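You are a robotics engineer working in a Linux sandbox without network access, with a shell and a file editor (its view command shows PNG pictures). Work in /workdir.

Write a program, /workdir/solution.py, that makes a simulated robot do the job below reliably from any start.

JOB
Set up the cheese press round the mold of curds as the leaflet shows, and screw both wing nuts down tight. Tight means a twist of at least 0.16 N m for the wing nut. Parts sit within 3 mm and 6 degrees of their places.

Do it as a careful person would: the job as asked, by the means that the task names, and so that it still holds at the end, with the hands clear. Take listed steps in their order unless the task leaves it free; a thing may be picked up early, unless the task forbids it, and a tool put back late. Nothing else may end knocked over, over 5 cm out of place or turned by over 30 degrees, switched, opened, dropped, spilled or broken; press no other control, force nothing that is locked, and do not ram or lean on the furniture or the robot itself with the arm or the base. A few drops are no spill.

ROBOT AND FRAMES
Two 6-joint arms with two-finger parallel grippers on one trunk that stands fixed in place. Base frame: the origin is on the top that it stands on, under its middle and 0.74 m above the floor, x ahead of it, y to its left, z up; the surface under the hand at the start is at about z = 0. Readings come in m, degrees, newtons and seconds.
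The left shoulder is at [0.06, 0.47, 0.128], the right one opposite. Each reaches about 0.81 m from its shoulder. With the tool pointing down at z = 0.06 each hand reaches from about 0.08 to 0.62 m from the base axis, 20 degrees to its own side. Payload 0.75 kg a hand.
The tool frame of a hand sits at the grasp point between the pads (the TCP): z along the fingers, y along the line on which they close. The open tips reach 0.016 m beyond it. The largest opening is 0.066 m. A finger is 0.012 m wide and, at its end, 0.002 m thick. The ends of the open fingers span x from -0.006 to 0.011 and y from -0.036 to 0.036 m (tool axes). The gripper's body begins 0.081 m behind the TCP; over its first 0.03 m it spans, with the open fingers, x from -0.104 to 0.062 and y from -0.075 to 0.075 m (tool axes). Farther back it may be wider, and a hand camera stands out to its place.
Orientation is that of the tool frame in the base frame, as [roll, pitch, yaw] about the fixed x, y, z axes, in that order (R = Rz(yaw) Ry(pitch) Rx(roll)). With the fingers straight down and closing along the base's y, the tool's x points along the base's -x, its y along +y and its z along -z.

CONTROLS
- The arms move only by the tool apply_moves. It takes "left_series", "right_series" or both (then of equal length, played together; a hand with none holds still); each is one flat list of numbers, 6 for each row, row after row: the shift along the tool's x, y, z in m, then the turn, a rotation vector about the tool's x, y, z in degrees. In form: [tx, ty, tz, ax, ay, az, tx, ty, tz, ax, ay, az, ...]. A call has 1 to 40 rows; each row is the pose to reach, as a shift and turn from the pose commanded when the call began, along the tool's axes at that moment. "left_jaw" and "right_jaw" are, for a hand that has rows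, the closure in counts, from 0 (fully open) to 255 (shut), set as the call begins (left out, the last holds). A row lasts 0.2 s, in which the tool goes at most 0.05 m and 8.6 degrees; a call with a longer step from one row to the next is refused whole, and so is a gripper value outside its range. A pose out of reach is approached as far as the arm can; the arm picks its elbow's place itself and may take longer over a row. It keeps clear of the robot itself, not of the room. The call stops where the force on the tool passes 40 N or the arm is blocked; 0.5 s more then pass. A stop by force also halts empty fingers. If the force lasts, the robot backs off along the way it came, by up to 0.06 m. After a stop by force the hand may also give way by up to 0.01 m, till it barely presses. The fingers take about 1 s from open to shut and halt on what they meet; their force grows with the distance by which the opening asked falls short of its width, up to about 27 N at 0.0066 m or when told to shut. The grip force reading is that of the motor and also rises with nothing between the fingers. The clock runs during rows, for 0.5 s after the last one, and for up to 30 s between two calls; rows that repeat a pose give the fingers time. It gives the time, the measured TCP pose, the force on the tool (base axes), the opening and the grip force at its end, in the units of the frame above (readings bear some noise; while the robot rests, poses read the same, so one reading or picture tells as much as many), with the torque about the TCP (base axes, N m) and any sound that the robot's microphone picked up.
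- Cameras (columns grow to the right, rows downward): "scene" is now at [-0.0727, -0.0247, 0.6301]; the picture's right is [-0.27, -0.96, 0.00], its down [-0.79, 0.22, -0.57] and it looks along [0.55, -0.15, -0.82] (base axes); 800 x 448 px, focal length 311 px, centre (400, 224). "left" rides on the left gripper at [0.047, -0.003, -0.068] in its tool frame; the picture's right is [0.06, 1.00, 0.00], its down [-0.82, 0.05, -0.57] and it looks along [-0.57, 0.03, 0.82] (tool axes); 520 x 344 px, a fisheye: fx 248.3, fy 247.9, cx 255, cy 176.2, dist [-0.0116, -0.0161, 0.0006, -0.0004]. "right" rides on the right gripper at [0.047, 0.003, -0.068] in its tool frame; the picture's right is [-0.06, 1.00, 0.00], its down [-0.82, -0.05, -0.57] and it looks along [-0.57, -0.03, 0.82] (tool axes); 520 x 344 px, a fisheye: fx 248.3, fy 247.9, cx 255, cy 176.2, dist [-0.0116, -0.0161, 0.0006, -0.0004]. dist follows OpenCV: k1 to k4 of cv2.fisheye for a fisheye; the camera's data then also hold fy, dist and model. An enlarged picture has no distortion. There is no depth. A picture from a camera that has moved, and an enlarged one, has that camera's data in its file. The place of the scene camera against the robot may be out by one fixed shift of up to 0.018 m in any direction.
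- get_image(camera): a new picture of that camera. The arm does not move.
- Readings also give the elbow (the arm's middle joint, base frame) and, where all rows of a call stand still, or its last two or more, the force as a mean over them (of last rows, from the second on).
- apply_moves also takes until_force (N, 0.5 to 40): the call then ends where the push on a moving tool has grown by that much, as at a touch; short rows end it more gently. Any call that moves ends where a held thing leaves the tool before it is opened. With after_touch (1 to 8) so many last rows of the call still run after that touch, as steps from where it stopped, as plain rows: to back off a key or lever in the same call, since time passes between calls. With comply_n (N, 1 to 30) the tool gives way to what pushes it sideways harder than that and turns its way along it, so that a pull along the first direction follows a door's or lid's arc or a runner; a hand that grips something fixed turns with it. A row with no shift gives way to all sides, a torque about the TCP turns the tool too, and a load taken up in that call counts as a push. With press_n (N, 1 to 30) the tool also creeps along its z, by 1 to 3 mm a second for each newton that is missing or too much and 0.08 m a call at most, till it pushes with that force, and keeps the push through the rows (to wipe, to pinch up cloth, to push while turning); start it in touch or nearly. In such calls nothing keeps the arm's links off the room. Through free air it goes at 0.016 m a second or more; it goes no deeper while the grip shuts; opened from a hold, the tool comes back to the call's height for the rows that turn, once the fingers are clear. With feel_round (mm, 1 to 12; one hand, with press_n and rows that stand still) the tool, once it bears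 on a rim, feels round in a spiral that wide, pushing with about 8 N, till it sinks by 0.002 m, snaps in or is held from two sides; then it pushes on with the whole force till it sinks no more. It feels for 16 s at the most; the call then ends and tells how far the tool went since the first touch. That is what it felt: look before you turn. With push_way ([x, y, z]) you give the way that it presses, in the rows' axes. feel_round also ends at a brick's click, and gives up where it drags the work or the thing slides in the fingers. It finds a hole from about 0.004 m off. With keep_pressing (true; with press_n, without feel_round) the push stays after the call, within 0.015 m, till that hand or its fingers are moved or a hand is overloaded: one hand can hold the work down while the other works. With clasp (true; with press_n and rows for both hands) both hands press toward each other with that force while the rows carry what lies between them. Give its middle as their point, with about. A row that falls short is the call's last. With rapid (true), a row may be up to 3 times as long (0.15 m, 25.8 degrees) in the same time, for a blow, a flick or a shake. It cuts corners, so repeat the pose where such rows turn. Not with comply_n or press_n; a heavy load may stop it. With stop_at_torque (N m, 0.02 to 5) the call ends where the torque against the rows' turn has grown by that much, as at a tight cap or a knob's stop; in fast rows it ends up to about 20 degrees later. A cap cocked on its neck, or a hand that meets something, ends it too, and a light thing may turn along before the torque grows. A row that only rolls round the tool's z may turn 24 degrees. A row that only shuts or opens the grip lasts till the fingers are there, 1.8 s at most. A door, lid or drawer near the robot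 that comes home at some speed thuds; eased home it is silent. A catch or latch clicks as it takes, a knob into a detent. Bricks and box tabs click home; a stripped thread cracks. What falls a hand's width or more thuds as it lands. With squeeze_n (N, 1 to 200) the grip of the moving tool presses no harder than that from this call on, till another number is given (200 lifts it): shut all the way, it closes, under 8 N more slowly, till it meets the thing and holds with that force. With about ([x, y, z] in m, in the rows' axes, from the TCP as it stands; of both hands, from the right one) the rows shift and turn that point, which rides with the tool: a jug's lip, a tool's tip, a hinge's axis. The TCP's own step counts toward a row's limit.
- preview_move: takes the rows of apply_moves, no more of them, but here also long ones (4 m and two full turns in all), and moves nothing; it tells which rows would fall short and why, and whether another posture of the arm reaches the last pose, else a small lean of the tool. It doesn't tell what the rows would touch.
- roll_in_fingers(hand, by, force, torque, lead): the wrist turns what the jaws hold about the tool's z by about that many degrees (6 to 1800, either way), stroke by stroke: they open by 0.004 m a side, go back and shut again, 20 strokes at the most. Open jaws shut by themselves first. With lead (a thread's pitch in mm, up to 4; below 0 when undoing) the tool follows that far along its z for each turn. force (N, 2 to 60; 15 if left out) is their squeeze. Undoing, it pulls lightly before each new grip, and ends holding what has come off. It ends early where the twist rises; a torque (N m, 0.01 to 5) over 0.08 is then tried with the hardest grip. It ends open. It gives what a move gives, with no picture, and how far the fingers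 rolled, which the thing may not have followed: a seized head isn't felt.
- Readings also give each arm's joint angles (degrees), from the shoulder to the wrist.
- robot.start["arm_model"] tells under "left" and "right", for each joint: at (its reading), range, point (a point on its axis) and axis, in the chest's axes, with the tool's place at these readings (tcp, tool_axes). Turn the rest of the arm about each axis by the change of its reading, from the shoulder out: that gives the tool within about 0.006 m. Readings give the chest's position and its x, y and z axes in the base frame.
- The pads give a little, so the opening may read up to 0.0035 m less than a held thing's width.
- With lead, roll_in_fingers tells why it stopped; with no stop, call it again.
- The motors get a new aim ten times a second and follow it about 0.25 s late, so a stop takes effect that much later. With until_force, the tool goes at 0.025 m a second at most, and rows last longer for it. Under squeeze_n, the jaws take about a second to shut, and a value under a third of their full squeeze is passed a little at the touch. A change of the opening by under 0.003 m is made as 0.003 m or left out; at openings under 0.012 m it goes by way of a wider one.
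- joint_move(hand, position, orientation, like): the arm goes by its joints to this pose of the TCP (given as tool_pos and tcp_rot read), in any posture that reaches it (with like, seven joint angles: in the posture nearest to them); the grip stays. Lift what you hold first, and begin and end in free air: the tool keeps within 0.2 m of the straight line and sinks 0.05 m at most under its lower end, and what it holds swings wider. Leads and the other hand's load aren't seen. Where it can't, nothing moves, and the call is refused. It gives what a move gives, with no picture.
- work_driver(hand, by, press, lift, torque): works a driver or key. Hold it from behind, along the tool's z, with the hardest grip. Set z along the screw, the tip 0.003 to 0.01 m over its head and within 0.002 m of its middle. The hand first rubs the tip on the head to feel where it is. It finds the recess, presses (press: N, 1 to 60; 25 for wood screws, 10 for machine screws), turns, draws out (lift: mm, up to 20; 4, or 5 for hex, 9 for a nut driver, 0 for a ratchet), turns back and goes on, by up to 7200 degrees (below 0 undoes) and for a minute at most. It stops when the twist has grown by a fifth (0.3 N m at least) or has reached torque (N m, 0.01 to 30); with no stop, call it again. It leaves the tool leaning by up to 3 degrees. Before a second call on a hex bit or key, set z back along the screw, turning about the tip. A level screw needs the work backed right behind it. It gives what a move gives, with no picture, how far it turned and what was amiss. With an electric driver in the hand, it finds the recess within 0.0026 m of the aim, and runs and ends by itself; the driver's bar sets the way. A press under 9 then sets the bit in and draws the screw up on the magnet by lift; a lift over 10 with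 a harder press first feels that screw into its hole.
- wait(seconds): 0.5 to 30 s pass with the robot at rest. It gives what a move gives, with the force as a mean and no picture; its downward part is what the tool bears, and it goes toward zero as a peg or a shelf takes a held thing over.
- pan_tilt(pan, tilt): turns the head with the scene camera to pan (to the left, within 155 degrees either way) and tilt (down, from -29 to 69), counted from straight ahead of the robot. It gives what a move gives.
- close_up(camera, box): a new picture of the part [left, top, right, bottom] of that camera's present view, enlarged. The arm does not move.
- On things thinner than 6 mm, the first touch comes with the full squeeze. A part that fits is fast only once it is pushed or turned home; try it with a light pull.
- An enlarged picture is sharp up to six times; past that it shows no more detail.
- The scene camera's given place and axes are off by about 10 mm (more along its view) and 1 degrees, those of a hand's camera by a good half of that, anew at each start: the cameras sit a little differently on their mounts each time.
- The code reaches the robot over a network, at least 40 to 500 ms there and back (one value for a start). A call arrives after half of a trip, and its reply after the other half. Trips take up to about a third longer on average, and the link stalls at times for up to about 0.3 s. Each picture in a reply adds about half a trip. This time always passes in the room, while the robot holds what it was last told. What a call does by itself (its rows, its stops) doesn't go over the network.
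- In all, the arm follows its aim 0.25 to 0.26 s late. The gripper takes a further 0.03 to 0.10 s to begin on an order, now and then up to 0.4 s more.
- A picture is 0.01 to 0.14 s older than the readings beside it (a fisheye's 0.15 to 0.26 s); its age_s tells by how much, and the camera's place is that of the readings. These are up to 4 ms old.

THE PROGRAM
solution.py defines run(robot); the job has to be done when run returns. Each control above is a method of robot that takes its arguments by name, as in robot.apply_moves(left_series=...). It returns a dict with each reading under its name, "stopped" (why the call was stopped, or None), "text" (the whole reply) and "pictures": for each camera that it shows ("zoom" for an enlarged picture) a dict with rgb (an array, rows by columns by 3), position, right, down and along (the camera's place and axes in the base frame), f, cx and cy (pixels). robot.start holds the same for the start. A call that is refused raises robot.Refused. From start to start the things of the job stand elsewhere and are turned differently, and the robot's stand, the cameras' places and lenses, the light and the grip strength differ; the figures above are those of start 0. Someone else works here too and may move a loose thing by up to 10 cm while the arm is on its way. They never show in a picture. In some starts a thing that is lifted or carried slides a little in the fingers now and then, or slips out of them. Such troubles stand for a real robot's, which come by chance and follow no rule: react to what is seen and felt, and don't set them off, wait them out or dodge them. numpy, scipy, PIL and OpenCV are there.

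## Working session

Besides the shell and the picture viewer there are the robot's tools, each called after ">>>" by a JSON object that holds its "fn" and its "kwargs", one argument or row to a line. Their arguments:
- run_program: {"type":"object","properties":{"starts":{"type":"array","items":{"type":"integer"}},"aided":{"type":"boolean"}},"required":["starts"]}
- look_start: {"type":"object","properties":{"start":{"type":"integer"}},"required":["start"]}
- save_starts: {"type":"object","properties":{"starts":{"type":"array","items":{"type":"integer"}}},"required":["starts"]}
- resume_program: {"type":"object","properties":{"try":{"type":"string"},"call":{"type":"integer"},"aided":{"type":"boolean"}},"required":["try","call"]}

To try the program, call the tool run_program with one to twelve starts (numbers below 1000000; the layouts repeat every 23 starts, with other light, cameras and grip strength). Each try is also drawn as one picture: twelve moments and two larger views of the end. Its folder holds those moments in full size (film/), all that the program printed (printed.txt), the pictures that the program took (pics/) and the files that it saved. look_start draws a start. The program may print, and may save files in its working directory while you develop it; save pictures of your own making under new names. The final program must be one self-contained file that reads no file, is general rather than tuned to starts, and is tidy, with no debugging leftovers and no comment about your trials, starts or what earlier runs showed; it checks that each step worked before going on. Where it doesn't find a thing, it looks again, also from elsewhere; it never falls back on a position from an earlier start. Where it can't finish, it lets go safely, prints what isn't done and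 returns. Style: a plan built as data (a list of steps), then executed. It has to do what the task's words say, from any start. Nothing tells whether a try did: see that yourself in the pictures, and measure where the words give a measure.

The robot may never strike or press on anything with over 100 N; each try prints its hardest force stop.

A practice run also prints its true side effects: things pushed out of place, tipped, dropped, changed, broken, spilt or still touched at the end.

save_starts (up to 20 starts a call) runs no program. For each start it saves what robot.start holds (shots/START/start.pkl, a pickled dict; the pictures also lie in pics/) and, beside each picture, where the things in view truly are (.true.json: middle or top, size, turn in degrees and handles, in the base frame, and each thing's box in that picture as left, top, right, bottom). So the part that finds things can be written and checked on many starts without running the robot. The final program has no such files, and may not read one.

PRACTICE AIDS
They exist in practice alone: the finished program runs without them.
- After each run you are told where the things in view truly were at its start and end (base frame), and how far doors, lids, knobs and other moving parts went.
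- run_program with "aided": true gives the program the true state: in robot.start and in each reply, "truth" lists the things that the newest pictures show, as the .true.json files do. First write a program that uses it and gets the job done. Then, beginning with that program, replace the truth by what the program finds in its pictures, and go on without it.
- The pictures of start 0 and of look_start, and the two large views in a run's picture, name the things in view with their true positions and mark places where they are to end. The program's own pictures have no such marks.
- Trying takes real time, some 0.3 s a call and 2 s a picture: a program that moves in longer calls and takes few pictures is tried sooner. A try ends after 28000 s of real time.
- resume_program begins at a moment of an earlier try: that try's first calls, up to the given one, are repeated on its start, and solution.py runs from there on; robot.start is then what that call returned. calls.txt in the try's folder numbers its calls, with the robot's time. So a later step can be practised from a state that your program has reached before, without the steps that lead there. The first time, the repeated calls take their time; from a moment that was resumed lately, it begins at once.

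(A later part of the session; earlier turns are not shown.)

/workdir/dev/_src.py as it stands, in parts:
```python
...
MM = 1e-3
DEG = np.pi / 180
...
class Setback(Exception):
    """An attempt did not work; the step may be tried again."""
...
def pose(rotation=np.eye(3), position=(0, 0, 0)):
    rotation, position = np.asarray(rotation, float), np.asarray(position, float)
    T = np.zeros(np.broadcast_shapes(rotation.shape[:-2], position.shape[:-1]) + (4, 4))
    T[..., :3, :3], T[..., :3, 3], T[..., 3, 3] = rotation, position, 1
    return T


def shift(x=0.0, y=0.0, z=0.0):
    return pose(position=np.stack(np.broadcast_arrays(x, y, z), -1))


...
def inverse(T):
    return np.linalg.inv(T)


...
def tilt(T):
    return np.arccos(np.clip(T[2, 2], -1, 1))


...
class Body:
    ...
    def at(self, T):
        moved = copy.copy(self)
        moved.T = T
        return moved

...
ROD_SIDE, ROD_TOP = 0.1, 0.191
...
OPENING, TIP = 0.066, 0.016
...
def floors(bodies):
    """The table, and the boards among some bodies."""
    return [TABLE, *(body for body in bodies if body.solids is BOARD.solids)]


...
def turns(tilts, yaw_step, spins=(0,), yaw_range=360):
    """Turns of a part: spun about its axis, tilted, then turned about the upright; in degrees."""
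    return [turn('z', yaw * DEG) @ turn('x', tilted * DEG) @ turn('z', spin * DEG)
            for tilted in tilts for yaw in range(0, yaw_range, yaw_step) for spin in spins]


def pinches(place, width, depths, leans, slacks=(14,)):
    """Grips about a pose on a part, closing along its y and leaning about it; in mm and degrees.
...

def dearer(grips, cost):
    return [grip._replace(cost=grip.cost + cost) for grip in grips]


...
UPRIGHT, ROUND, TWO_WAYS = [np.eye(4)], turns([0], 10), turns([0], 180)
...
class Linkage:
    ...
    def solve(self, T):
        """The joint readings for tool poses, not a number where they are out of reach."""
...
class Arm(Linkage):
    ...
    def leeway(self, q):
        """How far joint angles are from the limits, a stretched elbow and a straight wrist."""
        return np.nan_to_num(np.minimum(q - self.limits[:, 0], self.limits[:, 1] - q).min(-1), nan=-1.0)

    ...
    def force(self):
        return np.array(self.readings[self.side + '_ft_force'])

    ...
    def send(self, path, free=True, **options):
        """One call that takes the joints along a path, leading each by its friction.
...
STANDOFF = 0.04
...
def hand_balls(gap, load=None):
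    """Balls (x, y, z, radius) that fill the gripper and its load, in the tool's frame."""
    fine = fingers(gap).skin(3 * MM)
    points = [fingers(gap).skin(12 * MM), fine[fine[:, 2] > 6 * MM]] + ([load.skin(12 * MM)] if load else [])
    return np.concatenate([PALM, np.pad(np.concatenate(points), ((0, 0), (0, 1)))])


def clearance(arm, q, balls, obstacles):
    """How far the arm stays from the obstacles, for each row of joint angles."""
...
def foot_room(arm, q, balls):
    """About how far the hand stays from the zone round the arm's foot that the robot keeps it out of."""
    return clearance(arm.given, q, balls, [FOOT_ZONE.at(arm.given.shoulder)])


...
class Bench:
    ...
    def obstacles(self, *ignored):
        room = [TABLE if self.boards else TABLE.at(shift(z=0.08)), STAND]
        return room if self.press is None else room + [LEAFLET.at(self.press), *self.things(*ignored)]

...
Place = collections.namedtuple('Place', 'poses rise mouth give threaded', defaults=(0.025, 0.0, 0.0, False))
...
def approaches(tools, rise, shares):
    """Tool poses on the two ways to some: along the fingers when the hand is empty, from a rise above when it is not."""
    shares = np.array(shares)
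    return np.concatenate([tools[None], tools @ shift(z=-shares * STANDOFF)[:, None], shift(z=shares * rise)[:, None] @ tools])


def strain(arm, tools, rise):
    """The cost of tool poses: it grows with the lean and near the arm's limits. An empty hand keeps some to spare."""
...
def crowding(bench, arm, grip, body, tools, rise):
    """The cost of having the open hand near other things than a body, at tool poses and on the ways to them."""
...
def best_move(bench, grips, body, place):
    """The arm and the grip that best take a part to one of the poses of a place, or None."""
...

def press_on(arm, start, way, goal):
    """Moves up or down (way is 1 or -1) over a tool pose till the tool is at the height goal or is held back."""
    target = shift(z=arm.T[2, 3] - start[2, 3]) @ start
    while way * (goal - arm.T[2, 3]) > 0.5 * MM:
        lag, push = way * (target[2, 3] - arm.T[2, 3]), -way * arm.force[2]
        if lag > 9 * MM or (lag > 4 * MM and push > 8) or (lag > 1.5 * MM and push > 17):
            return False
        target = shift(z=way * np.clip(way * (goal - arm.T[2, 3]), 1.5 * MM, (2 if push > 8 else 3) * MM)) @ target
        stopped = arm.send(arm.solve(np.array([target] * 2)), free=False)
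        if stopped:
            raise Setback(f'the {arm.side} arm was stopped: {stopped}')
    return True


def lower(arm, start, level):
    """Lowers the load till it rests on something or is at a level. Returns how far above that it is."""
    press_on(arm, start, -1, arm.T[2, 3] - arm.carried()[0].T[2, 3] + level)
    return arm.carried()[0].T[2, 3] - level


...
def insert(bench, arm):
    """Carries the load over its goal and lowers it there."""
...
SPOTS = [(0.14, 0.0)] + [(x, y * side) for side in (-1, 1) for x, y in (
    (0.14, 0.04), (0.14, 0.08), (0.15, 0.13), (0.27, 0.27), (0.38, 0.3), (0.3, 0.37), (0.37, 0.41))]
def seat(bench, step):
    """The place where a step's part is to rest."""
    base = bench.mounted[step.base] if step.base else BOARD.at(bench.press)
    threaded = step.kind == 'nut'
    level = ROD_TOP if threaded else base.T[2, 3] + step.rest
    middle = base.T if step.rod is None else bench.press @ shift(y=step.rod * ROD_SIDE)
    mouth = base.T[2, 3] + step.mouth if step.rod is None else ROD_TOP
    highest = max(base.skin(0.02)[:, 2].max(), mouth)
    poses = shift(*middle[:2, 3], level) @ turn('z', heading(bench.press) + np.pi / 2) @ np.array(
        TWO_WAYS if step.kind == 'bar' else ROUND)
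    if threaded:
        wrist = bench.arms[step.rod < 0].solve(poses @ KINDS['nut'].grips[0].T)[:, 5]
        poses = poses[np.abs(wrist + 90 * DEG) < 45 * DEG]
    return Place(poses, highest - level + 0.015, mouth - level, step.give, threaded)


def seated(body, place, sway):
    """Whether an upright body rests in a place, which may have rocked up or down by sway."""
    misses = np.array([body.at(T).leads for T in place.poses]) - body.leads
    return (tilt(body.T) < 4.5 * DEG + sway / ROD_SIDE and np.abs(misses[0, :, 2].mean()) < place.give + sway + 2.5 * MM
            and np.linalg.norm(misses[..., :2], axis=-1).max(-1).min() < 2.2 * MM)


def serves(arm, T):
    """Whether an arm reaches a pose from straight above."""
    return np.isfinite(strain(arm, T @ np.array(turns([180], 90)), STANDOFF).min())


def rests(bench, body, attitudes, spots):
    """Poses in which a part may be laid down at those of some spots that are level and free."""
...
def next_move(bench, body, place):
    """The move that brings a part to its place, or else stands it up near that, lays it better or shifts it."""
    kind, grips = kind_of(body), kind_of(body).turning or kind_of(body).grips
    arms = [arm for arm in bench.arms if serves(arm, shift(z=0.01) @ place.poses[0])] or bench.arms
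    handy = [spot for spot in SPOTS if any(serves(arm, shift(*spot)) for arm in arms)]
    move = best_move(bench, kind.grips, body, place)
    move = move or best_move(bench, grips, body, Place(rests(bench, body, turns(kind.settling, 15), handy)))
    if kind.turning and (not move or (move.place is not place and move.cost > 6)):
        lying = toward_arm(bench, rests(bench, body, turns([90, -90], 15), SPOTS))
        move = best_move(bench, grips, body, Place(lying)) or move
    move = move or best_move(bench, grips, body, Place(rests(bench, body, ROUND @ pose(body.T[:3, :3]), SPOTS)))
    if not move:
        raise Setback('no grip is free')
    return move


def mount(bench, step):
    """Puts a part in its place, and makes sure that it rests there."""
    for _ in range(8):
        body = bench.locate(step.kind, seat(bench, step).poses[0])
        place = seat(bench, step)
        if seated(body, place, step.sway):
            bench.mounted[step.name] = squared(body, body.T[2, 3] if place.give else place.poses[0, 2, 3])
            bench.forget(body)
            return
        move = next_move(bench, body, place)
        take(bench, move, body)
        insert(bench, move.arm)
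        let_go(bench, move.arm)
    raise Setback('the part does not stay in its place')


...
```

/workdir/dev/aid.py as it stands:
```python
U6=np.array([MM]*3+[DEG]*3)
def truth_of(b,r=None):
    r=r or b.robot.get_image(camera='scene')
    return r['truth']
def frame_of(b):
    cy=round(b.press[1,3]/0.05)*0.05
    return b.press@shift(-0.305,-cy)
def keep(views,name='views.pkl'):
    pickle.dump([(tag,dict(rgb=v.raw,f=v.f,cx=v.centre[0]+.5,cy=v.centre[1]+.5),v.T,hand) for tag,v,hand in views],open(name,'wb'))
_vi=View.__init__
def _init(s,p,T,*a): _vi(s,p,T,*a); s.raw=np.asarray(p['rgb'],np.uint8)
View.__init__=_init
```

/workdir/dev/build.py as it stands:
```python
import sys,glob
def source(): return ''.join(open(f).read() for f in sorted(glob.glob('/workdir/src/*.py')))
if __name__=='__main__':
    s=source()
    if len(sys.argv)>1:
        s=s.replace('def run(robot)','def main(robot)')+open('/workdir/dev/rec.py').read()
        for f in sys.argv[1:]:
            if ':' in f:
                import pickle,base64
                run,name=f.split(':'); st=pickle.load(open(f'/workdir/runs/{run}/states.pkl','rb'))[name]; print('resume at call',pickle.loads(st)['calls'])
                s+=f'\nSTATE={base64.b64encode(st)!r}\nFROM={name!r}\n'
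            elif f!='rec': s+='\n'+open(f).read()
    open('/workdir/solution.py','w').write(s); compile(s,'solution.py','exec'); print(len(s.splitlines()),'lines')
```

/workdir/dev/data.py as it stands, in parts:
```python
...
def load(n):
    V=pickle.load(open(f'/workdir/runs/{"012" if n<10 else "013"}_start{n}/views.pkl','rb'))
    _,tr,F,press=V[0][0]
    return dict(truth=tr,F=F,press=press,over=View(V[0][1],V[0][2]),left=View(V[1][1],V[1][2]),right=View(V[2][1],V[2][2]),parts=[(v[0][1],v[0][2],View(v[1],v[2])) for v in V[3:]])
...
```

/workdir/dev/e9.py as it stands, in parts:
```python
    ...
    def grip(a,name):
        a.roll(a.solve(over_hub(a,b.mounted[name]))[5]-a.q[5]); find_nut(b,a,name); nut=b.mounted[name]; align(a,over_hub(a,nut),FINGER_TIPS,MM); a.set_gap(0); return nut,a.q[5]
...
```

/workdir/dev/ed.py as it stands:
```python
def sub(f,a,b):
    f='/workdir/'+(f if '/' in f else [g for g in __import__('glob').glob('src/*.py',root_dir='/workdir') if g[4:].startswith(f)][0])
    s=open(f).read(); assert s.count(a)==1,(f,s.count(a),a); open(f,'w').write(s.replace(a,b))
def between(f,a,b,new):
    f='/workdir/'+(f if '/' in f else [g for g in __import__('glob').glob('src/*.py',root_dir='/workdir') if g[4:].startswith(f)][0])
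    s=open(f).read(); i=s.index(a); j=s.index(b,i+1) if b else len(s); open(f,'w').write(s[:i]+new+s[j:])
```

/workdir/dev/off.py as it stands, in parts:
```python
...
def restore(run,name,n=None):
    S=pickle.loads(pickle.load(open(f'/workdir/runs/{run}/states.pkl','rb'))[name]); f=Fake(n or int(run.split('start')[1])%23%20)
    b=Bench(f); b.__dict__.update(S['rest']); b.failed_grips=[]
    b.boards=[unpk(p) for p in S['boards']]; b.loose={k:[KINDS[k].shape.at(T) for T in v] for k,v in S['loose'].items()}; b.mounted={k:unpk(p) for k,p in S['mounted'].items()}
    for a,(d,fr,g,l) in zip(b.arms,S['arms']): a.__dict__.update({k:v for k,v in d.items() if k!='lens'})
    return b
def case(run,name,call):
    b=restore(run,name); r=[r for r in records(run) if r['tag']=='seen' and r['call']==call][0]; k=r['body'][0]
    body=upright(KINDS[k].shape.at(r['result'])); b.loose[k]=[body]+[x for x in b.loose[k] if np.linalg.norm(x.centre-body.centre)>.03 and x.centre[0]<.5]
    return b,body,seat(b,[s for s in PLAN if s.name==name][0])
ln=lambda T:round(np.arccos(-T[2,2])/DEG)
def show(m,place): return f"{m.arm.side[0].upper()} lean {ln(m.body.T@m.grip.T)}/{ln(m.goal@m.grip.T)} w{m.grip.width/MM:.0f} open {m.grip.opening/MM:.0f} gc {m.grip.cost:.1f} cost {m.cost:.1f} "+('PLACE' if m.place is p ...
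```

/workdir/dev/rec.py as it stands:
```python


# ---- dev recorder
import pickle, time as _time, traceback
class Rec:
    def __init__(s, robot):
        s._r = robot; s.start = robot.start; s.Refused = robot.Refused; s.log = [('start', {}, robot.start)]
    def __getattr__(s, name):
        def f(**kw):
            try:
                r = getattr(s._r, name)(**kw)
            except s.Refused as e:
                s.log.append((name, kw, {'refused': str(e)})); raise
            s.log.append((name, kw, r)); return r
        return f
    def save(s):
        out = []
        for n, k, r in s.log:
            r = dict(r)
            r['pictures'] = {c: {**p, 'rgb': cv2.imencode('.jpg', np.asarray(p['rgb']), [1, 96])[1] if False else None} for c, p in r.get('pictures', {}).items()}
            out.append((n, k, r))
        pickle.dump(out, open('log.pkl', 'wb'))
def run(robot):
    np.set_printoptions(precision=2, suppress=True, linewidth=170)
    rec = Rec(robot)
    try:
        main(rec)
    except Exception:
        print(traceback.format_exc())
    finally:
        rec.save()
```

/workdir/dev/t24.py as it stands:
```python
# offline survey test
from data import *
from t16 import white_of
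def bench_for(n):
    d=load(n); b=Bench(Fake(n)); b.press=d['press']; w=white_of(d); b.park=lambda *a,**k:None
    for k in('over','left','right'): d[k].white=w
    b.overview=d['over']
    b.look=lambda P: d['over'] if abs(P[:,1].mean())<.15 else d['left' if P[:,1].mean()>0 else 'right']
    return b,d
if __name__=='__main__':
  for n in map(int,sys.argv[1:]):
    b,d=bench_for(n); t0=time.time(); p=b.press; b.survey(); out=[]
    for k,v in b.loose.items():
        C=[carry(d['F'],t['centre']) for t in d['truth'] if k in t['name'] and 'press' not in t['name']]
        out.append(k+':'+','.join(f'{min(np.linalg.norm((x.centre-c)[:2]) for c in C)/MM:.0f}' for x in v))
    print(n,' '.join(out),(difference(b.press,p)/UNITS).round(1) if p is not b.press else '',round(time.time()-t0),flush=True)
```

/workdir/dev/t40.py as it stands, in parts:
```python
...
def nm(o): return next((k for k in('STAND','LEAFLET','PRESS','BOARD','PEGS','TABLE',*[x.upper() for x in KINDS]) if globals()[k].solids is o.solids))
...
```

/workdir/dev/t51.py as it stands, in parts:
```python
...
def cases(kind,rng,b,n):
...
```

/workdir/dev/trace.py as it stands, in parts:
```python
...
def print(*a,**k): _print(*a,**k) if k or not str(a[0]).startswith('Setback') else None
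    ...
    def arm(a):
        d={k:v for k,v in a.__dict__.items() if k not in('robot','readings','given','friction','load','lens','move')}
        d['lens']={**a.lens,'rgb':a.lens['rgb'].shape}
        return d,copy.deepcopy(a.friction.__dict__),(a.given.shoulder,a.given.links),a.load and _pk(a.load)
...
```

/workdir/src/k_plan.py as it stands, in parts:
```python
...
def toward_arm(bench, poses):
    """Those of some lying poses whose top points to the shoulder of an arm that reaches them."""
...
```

```bash
cd /workdir/dev; cat ed.py; cat t51.py; cat t21.py
```

```text
def sub(f,a,b):
    f='/workdir/'+(f if '/' in f else [g for g in __import__('glob').glob('src/*.py',root_dir='/workdir') if g[4:].startswith(f)][0])
    s=open(f).read(); assert s.count(a)==1,(f,s.count(a),a); open(f,'w').write(s.replace(a,b))
def between(f,a,b,new):
    f='/workdir/'+(f if '/' in f else [g for g in __import__('glob').glob('src/*.py',root_dir='/workdir') if g[4:].startswith(f)][0])
    s=open(f).read(); i=s.index(a); j=s.index(b,i+1) if b else len(s); open(f,'w').write(s[:i]+new+s[j:])
# coverage of next_move for parts that fell near the press
from off import *
import collections
def cases(kind,rng,b,n):
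    out=[]; K=KINDS[kind]
    att={'nut':[(0,0),(90,0),(90,19),(90,19),(135,0)],'collar':[(0,0),(90,0)],'pusher':[(0,0),(90,0),(90,0),(180,0)]}[kind]
    mounted=[x for x in b.things() if x.solids not in (BOARD.solids,PRESS.solids)]
    while len(out)<n:
        t,s=att[rng.integers(len(att))]; R=turn('z',rng.uniform(-np.pi,np.pi))@turn('x',t*DEG)@turn('z',s*DEG*rng.choice([-1,1]))@shift(*-K.shape.middle)
        p=carry(b.press,[rng.uniform(-.125,.11),rng.uniform(-.165,.165),0]); lev=b.level(p)
        body=K.shape.at(R); body=body.at(shift(p[0],p[1],lev-body.skin(.002)[:,2].min())@R); sk=body.skin(.004)
        if min(o.distance(sk+[0,0,.0005]).min() for o in b.things())<-.0003: continue
        loc=carry(inverse(b.press),p)
        if lev>.02 and (abs(loc[0])>.075 or abs(loc[1])>.12): continue
        out.append((body,t,loc,lev))
    return out
if __name__=='__main__':
  for kind,step in [(k,{'nut':'left wing nut','collar':'left collar','pusher':'pusher'}[k]) for k in sys.argv[2:]]:
    b=restore('033_start4' if sys.argv[1]=='0' else '033_start9',step); b.loose={k:[] for k in b.loose}; st=[s for s in PLAN if s.name==step][0]; C=collections.defaultdict(list); t0=time.time()
    for body,t,loc,lev in cases(kind,np.random.default_rng(int(sys.argv[1])),b,30):
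        b.loose[kind]=[body]; place=seat(b,st)
        try: m=next_move(b,body,place); s=show(m,place)
        except Setback: m=None; s='FAIL'
        C['slab' if lev>.02 else 'table'].append(bool(m))
        if not m or m.cost>7: print(kind,'tilt',t,(loc[:2]/MM).round(),round(lev/MM),'axis',np.round(body.T[:2,2],1),'wing',np.round(body.T[:,0][:3],1),s,flush=True)
    print(kind,{k:(sum(v),len(v)) for k,v in C.items()},round(time.time()-t0),'s',flush=True)
# offline planning test: which moves would be made
from t24 import *
import os
def surveyed(n):
    b,d=bench_for(n); f=f'/tmp/sv{n}.pkl'
    if not os.path.exists(f):
        b.survey(); pickle.dump(([x.T for x in b.boards],{k:[x.T for x in v] for k,v in b.loose.items()}),open(f,'wb'))
    Bs,L=pickle.load(open(f,'rb')); b.boards=[s.at(T) for s,T in zip((BOARD,BOARD,PEGS),Bs)]; b.loose={k:[KINDS[k].shape.at(T) for T in v] for k,v in L.items()}
    for a in b.arms: a.shoulder=d['F']@a.shoulder
    for k in ('collar','nut','pusher'):
        C=[(t,carry(d['F'],t['centre'])) for t in d['truth'] if k in t['name'] and 'press' not in t['name']]; new=[]
        for t,c in C:
            near=[x for x in b.loose[k] if np.linalg.norm(x.centre-c)<.025]; body=near[0] if near else KINDS[k].shape
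            ax=unit(body.T[:3,2]*[1,1,0]+1e-6); tl=t['tilt']*DEG
            T=facing(c,ax*np.sin(tl)+UP*np.cos(tl),np.cross(ax,UP)) if tl>.1 else shift(*c)@turn('z',heading(body.T))
            if k=='nut' and 85<t['tilt']<95: T=T@turn('z',20*DEG*(t['foot_top_z'][1]-t['foot_top_z'][0]>.03))
            body=body.at(T@shift(*-body.middle)); v=min(d['parts'],key=lambda p:np.linalg.norm(p[1]-c))[2]
            if tl>.1 or k=='nut':
                S=[body.at(shift(*c)@turn('z',y*DEG)@shift(*-c)@body.T@turn('z',r*DEG)) for y in (-20,0,20) for r in ((-40,-20,0,20) if k=='nut' else (0,))]
                if k=='collar': S=[body.at(shift(*c)@turn('z',y*DEG)@shift(*-c)@body.T) for y in range(0,360,20)]
                S=[fitted(s,[v],[.7,.7,.3,4,4,4],(2,1,1)) for s in S]
                body=max(S,key=lambda s:edge_support(s,[v])+min(0,*(o.distance(s.skin(.003)).min()+.0005 for o in floors(b.boards)))/.02)
            new.append(body)
        b.loose[k]=new
    return b,d
if __name__=='__main__':
  for n in map(int,sys.argv[1:]):
    b,d=surveyed(n); out=[]; t0=time.time()
    ln=lambda T:round(np.arccos(-T[2,2])/DEG)
    for st in PLAN[2:11]:
        body=b.loose[st.kind][0]; s=st.kind[:3]+':'; place=seat(b,st)
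        for i in range(4):
            try: m=next_move(b,body,place)
            except Setback: s+='FAIL'; break
            s+=f"{m.arm.side[0].upper()}{ln(m.body.T@m.grip.T)}/{ln(m.goal@m.grip.T)}{('w' if abs(m.grip.T[0,3])>.009 else 'h') if m.grip.width<.016 and st.kind=='nut' else 's' if m.grip.sink else ''}({m.grip.cost:.1f},{m.cost:.1f})"
            b.forget(body); body=body.at(m.goal); tl=tilt(m.goal)/DEG
            if m.place is place: break
            if tl<45: body=squared(body,b.level(body.centre))
            elif st.kind=='nut': body=body.at(body.T@turn('z',20*DEG))
            s+='@%d,%d'%tuple(body.centre[:2]*100)+f't{tl:.0f} '
            b.loose[st.kind].insert(0,body)
        b.forget(body); b.mounted[st.name]=body.at(place.poses[0])
        if st.kind=='nut' or 'FAIL' in s or '@' in s: out.append(s)
    print(n,' | '.join(out),round(time.time()-t0),'s',flush=True)
```

```bash
cd /workdir/dev; cat > /tmp/e1.py <<'EOF'
import sys; sys.path.insert(0,'/workdir/dev')
from ed import *
between('i_',"def press_on(","def lower(",'''def press_on(arm, start, way, goal):
    """Moves up or down (way is 1 or -1) over a tool pose till the tool is at the height goal or is held back.

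    The load is steered back to its line where the joints' friction leads it aside.
    """
    target, aside = shift(z=arm.T[2, 3] - start[2, 3]) @ start, np.zeros(2)
    while way * (goal - arm.T[2, 3]) > 0.5 * MM:
        lag, push = way * (target[2, 3] - arm.T[2, 3]), -way * arm.force[2]
        if lag > 9 * MM or (lag > 4 * MM and push > 8) or (lag > 1.5 * MM and push > 17):
            return False
        target = shift(z=way * np.clip(way * (goal - arm.T[2, 3]), 1.5 * MM, (2 if push > 8 else 3) * MM)) @ target
        stopped = arm.send(arm.solve(np.array([shift(*aside) @ target] * 2)), free=False)
        if stopped:
            raise Setback(f'the {arm.side} arm was stopped: {stopped}')
        aside = np.clip(aside + 0.4 * ((start - arm.T) @ arm.load.T)[:2, 3], -1.5 * MM, 1.5 * MM)
    return True


''')
sub('k_','''    """The place where a step's part is to rest."""''','''    """The place where a step's part is to rest. The stack is kept to the press's axis as far as its play allows."""''')
sub('k_','''    middle = base.T if step.rod is None else bench.press @ shift(y=step.rod * ROD_SIDE)
''','''    middle = (base.T + 2 * bench.press) / 3 if step.rod is None else bench.press @ shift(y=step.rod * ROD_SIDE)
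''')
between('k_',"def seated(","def serves(",'''def seated(body, place, step):
    """Whether an upright body rests in the place of a step, which may have rocked up or down by its sway."""
    misses = np.array([body.at(T).leads for T in place.poses]) - body.leads
    return (tilt(body.T) < 4.5 * DEG + step.sway / ROD_SIDE
            and np.abs(misses[0, :, 2].mean()) < place.give + step.sway + 2.5 * MM
            and np.linalg.norm(misses[..., :2], axis=-1).max(-1).min() < (1.5 if step.rod is None else 2.2) * MM)


''')
sub('k_',"seated(body, place, step.sway)","seated(body, place, step)")
sub('k_','''    move = move or best_move(bench, grips, body, Place(rests(bench, body, ROUND @ pose(body.T[:3, :3]), SPOTS)))
''','''    if not move:
        elsewhere = Place(rests(bench, body, ROUND @ pose(body.T[:3, :3]), SPOTS))
        move = best_move(bench, grips, body, elsewhere) or best_move(bench, makeshifts(body), body, elsewhere)
''')
sub('c_z','''def dearer(''','''def makeshifts(body):
    """Grips from all sides across the middle of a small part as it lies. It may turn as the fingers close."""
    skin, grips = body.skin(2 * MM) - body.centre, []
    for T, lean in itertools.product(turns([0], 15), range(-45, 46, 15)):
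        x, y, z = (skin @ T[:3, :3]).T / MM
        depth = min((-z.min() - 2 - 6.5 * abs(np.sin(lean * DEG))) / np.cos(lean * DEG), 8)
        width = np.ptp(y[np.abs(x) < 8])
        slack = 2 * np.abs(y).max() + 7 - width
        grips += pinches(inverse(body.T) @ shift(*body.centre) @ T, width, [depth], [lean], [slack])
    return [grip for grip in grips if grip.opening < OPENING]


def dearer(''')
EOF
python3 /tmp/e1.py; cat > t56.py <<'EOF'
from off import *
for run,name,call in (('034_start3','left wing nut',492),('034_start8','left wing nut',419)):
    b,body,place=case(run,name,call)
    for a in b.arms: a.readings=b.robot.start
    G=makeshifts(body); arm=b.arms[1]; out=[]
    for g in G:
        tools=(body.T@g.T)[None]; s=strain(arm,tools,STANDOFF)
        if np.isfinite(s[0]):
            c=crowding(b,arm,g,body,tools,STANDOFF)[0]; ft=foot_room(arm,arm.solve(tools),hand_balls(g.opening))[0]
            out.append((c+s[0],f'foot {ft/MM:.1f} lean {ln(tools[0])} w {g.width/MM:.0f} open {g.opening/MM:.0f} strain {s[0]:.1f} crowd {c:.1f} q {(arm.solve(tools)[0]/DEG).round()}'))
    print(run,len(G)); [print('  ',o[1]) for o in sorted(out)[:8]]
    t=time.time(); m=best_move(b,G,body,Place(rests(b,body,ROUND@pose(body.T[:3,:3]),SPOTS))); print(show(m,place) if m else None,time.time()-t)
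EOF
python3 t56.py; (python3 t51.py 0 nut > /tmp/c0.txt & python3 t51.py 1 nut > /tmp/c1.txt; wait; cat /tmp/c0.txt /tmp/c1.txt)
```

```text
034_start3 168
   foot 8.5 lean 30 w 40 open 50 strain 0.6 crowd 0.7 q [ 31.   1. 141.   4.  71.   2.]
   foot 8.1 lean 30 w 42 open 50 strain 0.6 crowd 0.8 q [ 37.   1. 141.  -1.  70.  -4.]
   foot 0.8 lean 15 w 36 open 49 strain 0.1 crowd 1.2 q [ 27. -12. 150.   7.  59.  11.]
   foot 3.6 lean 30 w 36 open 49 strain 0.6 crowd 0.9 q [ 25.   1. 141.   8.  70.   8.]
   foot 4.1 lean 15 w 40 open 50 strain 0.1 crowd 1.4 q [ 31. -12. 150.   4.  59.   2.]
   foot 3.1 lean 15 w 42 open 50 strain 0.1 crowd 1.5 q [ 35. -12. 150.   0.  59.  -6.]
   foot 0.5 lean 30 w 32 open 45 strain 0.6 crowd 1.3 q [ 18.  -0. 143.  13.  69.  14.]
   foot -11.6 lean 0 w 36 open 49 strain 0.1 crowd 2.4 q [  31.  -25.  159.    3.   48. -162.]
R lean 15/15 w36 open 49 gc 0.0 cost 1.8 @[ 292. -379.] tilt 90 4.3744797706604
034_start8 168
   foot -0.7 lean 30 w 33 open 46 strain 0.6 crowd 1.0 q [ 21.  -2. 145.  14.  64.  15.]
   foot -10.6 lean 15 w 33 open 46 strain 0.2 crowd 2.0 q [  27.  -15.  153.   11.   54. -157.]
   foot -12.3 lean 15 w 33 open 46 strain 0.1 crowd 2.2 q [ 27. -15. 153.  11.  54.  23.]
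   foot -19.5 lean 15 w 27 open 41 strain 0.1 crowd 4.0 q [ 24. -16. 154.  14.  53.  32.]
   foot -0.1 lean 15 w 41 open 50 strain 0.1 crowd inf q [ 35. -13. 151.   4.  55.   5.]
   foot -1.1 lean 15 w 37 open 49 strain 0.4 crowd inf q [  31.  -14.  152.    8.   55. -166.]
   foot -1.7 lean 15 w 41 open 49 strain 0.1 crowd inf q [ 44. -14. 152.  -2.  55. -12.]
   foot -1.7 lean 15 w 41 open 50 strain 0.2 crowd inf q [ 48. -15. 153.  -6.  54. 159.]
R lean 30/30 w33 open 46 gc 0.0 cost 2.4 @[ 290. -376.] tilt 94 2.710843563079834
nut tilt 0 [ 23. 141.] 0 axis [0. 0.] wing [-0.8 -0.6  0. ] FAIL
nut tilt 135 [-21. 142.] 0 axis [ 0.2 -0.7] wing [1.  0.2 0. ] FAIL
nut tilt 90 [  19. -156.] 0 axis [ 1.  -0.1] wing [ 0.1  0.9 -0.3] FAIL
nut tilt 90 [102.  21.] 0 axis [-0.4 -0.9] wing [ 0.9 -0.4 -0.3] FAIL
nut tilt 90 [-10. 157.] 0 axis [-0.4 -0.9] wing [ 0.9 -0.4 -0.3] L lean 41/38 w42 open 50 gc 4.6 cost 7.4 @[312. 370.] tilt 90
nut tilt 90 [  -8. -111.] 33 axis [ 0.7 -0.7] wing [0.7 0.7 0. ] FAIL
nut {'slab': (7, 8), 'table': (18, 22)} 295 s
nut tilt 90 [ -17. -144.] 0 axis [ 0.2 -1. ] wing [ 0.9  0.2 -0.3] R lean 41/23 w42 open 50 gc 4.6 cost 7.5 @[148. 124.] tilt 30
nut tilt 90 [-5. 83.] 33 axis [ 0.1 -1. ] wing [1.  0.1 0. ] FAIL
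nut tilt 0 [   3. -100.] 33 axis [0. 0.] wing [ 0.5 -0.8  0. ] R lean 60/30 w42 open 56 gc 4.0 cost 9.2 @[137.  11.] tilt 90
nut tilt 90 [-94. -37.] 0 axis [-0.9 -0.5] wing [ 0.5 -0.8  0.3] R lean 41/23 w42 open 50 gc 4.6 cost 10.0 @[144.  36.] tilt 30
nut {'table': (16, 16), 'slab': (13, 14)} 256 s
```

```bash
cd /workdir/dev; cat > /tmp/e1.py <<'EOF'
import sys; sys.path.insert(0,'/workdir/dev')
from ed import *
between('k_',"    if kind.turning and (not move","    if not move:\n        raise",'''    if kind.turning and (not move or (move.place is not place and move.cost > 6)):
        grips = grips + dearer(makeshifts(body), 5)
        lying = toward_arm(bench, rests(bench, body, turns([90, -90], 15), SPOTS))
        move = best_move(bench, grips, body, Place(lying)) or move
    move = move or best_move(bench, grips, body, Place(rests(bench, body, ROUND @ pose(body.T[:3, :3]), SPOTS)))
''')
EOF
python3 /tmp/e1.py; sed -n '/^def next_move/,/^def mount/p' ../src/k_plan.py; cat > t57.py <<'EOF'
from t51 import *
from t40 import nm
def why(b,body):
    fl=floors(b.boards); obs=[t for t in b.obstacles(body) if t not in fl]; out=[]
    for arm in b.arms:
      for g in makeshifts(body):
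        tools=(body.T@g.T)[None]
        if not np.isfinite(arm.solve(tools)).all(): continue
        s=strain(arm,tools,STANDOFF); balls=hand_balls(g.opening); balls[:,3]+=7*MM*(balls[:,3]>0)
        q=np.nan_to_num(arm.solve(approaches(tools,STANDOFF,[.15,.45,1])))
        be=clearance(arm,q[0],balls,fl)+g.sink; bs=np.array([clearance(arm,q,balls,[o]).min(0) for o in obs]); i=0
        out.append((min(be[i]/MM,bs[:,i].min()/MM,arm.leeway(q[:,i]).min()/DEG-4),f'{arm.side} below {be[i]/MM:.1f} beside {bs[:,i].min()/MM:.1f} {nm(obs[bs[:,i].argmin()])} lean {ln(tools[i])} z {tools[0,:3,2].round(1)} open {g.opening/MM:.0f} strain {s[i]:.1f} q {(q[0,i]/DEG).round()}'))
    for x in sorted(out,reverse=True)[:3]: print('   ',x[1])
for seed,run,want in ((0,'033_start4',[(23,141),(-21,142),(19,-156),(102,21),(-8,-111)]),(1,'033_start9',[(-5,83)])):
    b=restore(run,'left wing nut'); b.loose={k:[] for k in b.loose}
    for body,t,loc,lev in cases('nut',np.random.default_rng(seed),b,30):
        if tuple((loc[:2]/MM).round()) in want:
            b.loose['nut']=[body]; print(t,loc/MM); why(b,body)
EOF
python3 t57.py
```

```text
def next_move(bench, body, place):
    """The move that brings a part to its place, or else stands it up near that, lays it better or shifts it."""
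    kind, grips = kind_of(body), kind_of(body).turning or kind_of(body).grips
    arms = [arm for arm in bench.arms if serves(arm, shift(z=0.01) @ place.poses[0])] or bench.arms
    handy = [spot for spot in SPOTS if any(serves(arm, shift(*spot)) for arm in arms)]
    move = best_move(bench, kind.grips, body, place)
    move = move or best_move(bench, grips, body, Place(rests(bench, body, turns(kind.settling, 15), handy)))
    if kind.turning and (not move or (move.place is not place and move.cost > 6)):
        grips = grips + dearer(makeshifts(body), 5)
        lying = toward_arm(bench, rests(bench, body, turns([90, -90], 15), SPOTS))
        move = best_move(bench, grips, body, Place(lying)) or move
    move = move or best_move(bench, grips, body, Place(rests(bench, body, ROUND @ pose(body.T[:3, :3]), SPOTS)))
    if not move:
        raise Setback('no grip is free')
    return move


def mount(bench, step):
0 [ 22.84 140.96   0.  ]
    left below 0.7 beside 7.1 PRESS lean 45 z [-0.  -0.7 -0.7] open 42 strain 1.3 q [-34.  16. 127. -81.  35. 123.]
    left below 0.7 beside 2.5 PRESS lean 45 z [-0.2 -0.7 -0.7] open 35 strain 1.3 q [-31.  20. 119. -67.  47. 123.]
    left below 0.7 beside 0.8 PRESS lean 45 z [ 0.2 -0.7 -0.7] open 47 strain 1.5 q [ -39.   13.  133. -103.   24.  129.]
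135 [-20.95 142.24   0.  ]/workdir/dev/off.py:12: RuntimeWarning: invalid value encountered in arccos
  ln=lambda T:round(np.arccos(-T[2,2])/DEG)
Traceback (most recent call last):
  File "/workdir/dev/t57.py", line 18, in <module>
    b.loose['nut']=[body]; print(t,loc/MM); why(b,body)
                                            ~~~^^^^^^^^
  File "/workdir/dev/t57.py", line 12, in why
    out.append((min(be[i]/MM,bs[:,i].min()/MM,arm.leeway(q[:,i]).min()/DEG-4),f'{arm.side} below {be[i]/MM:.1f} beside {bs[:,i].min()/MM:.1f} {nm(obs[bs[:,i].argmin()])} lean {ln(tools[i])} z {tools[0,:3,2].round(1)} open {g.opening/MM:.0f} strain {s[i]:.1f} q {(q[0,i]/DEG).round()}'))
                                                                                                                                                                                ~~^^^^^^^^^^
  File "/workdir/dev/off.py", line 12, in <lambda>
    ln=lambda T:round(np.arccos(-T[2,2])/DEG)
                ~~~~~^^^^^^^^^^^^^^^^^^^^^^^^
ValueError: cannot convert float NaN to integer
```

```bash
cd /workdir/dev; sed -i 's/round(np.arccos(-T\[2,2\])\/DEG)/round(np.arccos(np.clip(-T[2,2],-1,1))\/DEG)/' off.py trace.py; cat > /tmp/e1.py <<'EOF'
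import sys; sys.path.insert(0,'/workdir/dev')
from ed import *
sub('c_z',"range(-45, 46, 15)):","range(-50, 51, 10)):")
sub('c_z',"width, [depth], [lean], [slack])","width, [depth, depth - 3], [lean], [slack])")
EOF
python3 /tmp/e1.py; python3 t57.py
```

```text
0 [ 22.84 140.96   0.  ]
    left below 4.6 beside 8.3 PRESS lean 40 z [-0.  -0.6 -0.8] open 42 strain 1.0 q [-36.  14. 125. -70.  33. -69.]
    left below 4.6 beside 3.6 PRESS lean 40 z [-0.2 -0.6 -0.8] open 35 strain 1.0 q [-33.  19. 118. -60.  45. -65.]
    left below 2.3 beside 6.4 PRESS lean 40 z [-0.  -0.6 -0.8] open 42 strain 1.0 q [-36.  15. 125. -70.  32. -69.]
135 [-20.95 142.24   0.  ]
    left below 4.6 beside 4.7 PRESS lean 40 z [-0.2 -0.6 -0.8] open 50 strain 1.0 q [-37.  14. 127. -64.  41. -63.]
    left below 4.6 beside 11.2 PRESS lean 40 z [-0.  -0.6 -0.8] open 50 strain 1.0 q [-41.  10. 133. -77.  29. -65.]
    left below 2.3 beside 9.3 PRESS lean 40 z [-0.  -0.6 -0.8] open 50 strain 1.0 q [-41.  10. 133. -78.  29. -65.]
90 [  19.38 -155.64    0.  ]
    right below 1.6 beside 11.8 BAR lean 30 z [ 0.   0.5 -0.9] open 33 strain 0.6 q [ 39.  12. 123.  43.  32.  89.]
    right below 0.8 beside 10.3 BAR lean 30 z [ 0.   0.5 -0.9] open 33 strain 0.6 q [ 40.  13. 123.  44.  31.  88.]
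    right below 0.3 beside 23.0 PRESS lean 40 z [ 0.   0.6 -0.8] open 33 strain 1.0 q [ 35.  14. 128.  68.  33.  62.]
90 [102.02  20.54   0.  ]
    right below 4.0 beside 2.4 PRESS lean 40 z [-0.5  0.5 -0.8] open 40 strain inf q [  42.   63.   35.   38.   85. -102.]
    right below 4.6 beside 1.8 PRESS lean 40 z [-0.5  0.5 -0.8] open 40 strain inf q [42. 63. 35. 38. 85. 78.]
    right below 1.7 beside 1.1 PRESS lean 40 z [-0.5  0.5 -0.8] open 40 strain inf q [  43.   63.   35.   38.   84. -102.]
90 [  -8.31 -111.03    0.  ]
    right below 11.4 beside 4.1 BAR lean 50 z [ 0.   0.8 -0.6] open 48 strain 1.6 q [ 41.  11. 130.  86.  34.  52.]
    right below 11.4 beside 2.8 BAR lean 50 z [ 0.2  0.7 -0.6] open 43 strain 1.9 q [ 47.   7. 136. 110.  22.  43.]
    right below 11.4 beside 2.6 BAR lean 50 z [-0.2  0.7 -0.6] open 51 strain 1.6 q [ 37.  16. 122.  70.  47.  53.]
90 [-4.94 83.5   0.  ]
    left below 21.4 beside -1.6 PRESS lean 50 z [ 0.7 -0.2 -0.6] open 39 strain 1.6 q [-79.  24. 107.  70.  47.  61.]
    right below 21.4 beside -1.6 PRESS lean 50 z [ 0.7 -0.2 -0.6] open 39 strain 1.6 q [ 82.  49.  60. -49.  81. -69.]
    right below 19.5 beside -2.9 PRESS lean 50 z [ 0.8 -0.  -0.6] open 31 strain 1.6 q [ 82.  40.  77. -55.  65. -71.]
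```

```bash
cd /workdir; python3 dev/build.py dev/aid.py dev/trace.py
```

```text
2062 lines
```

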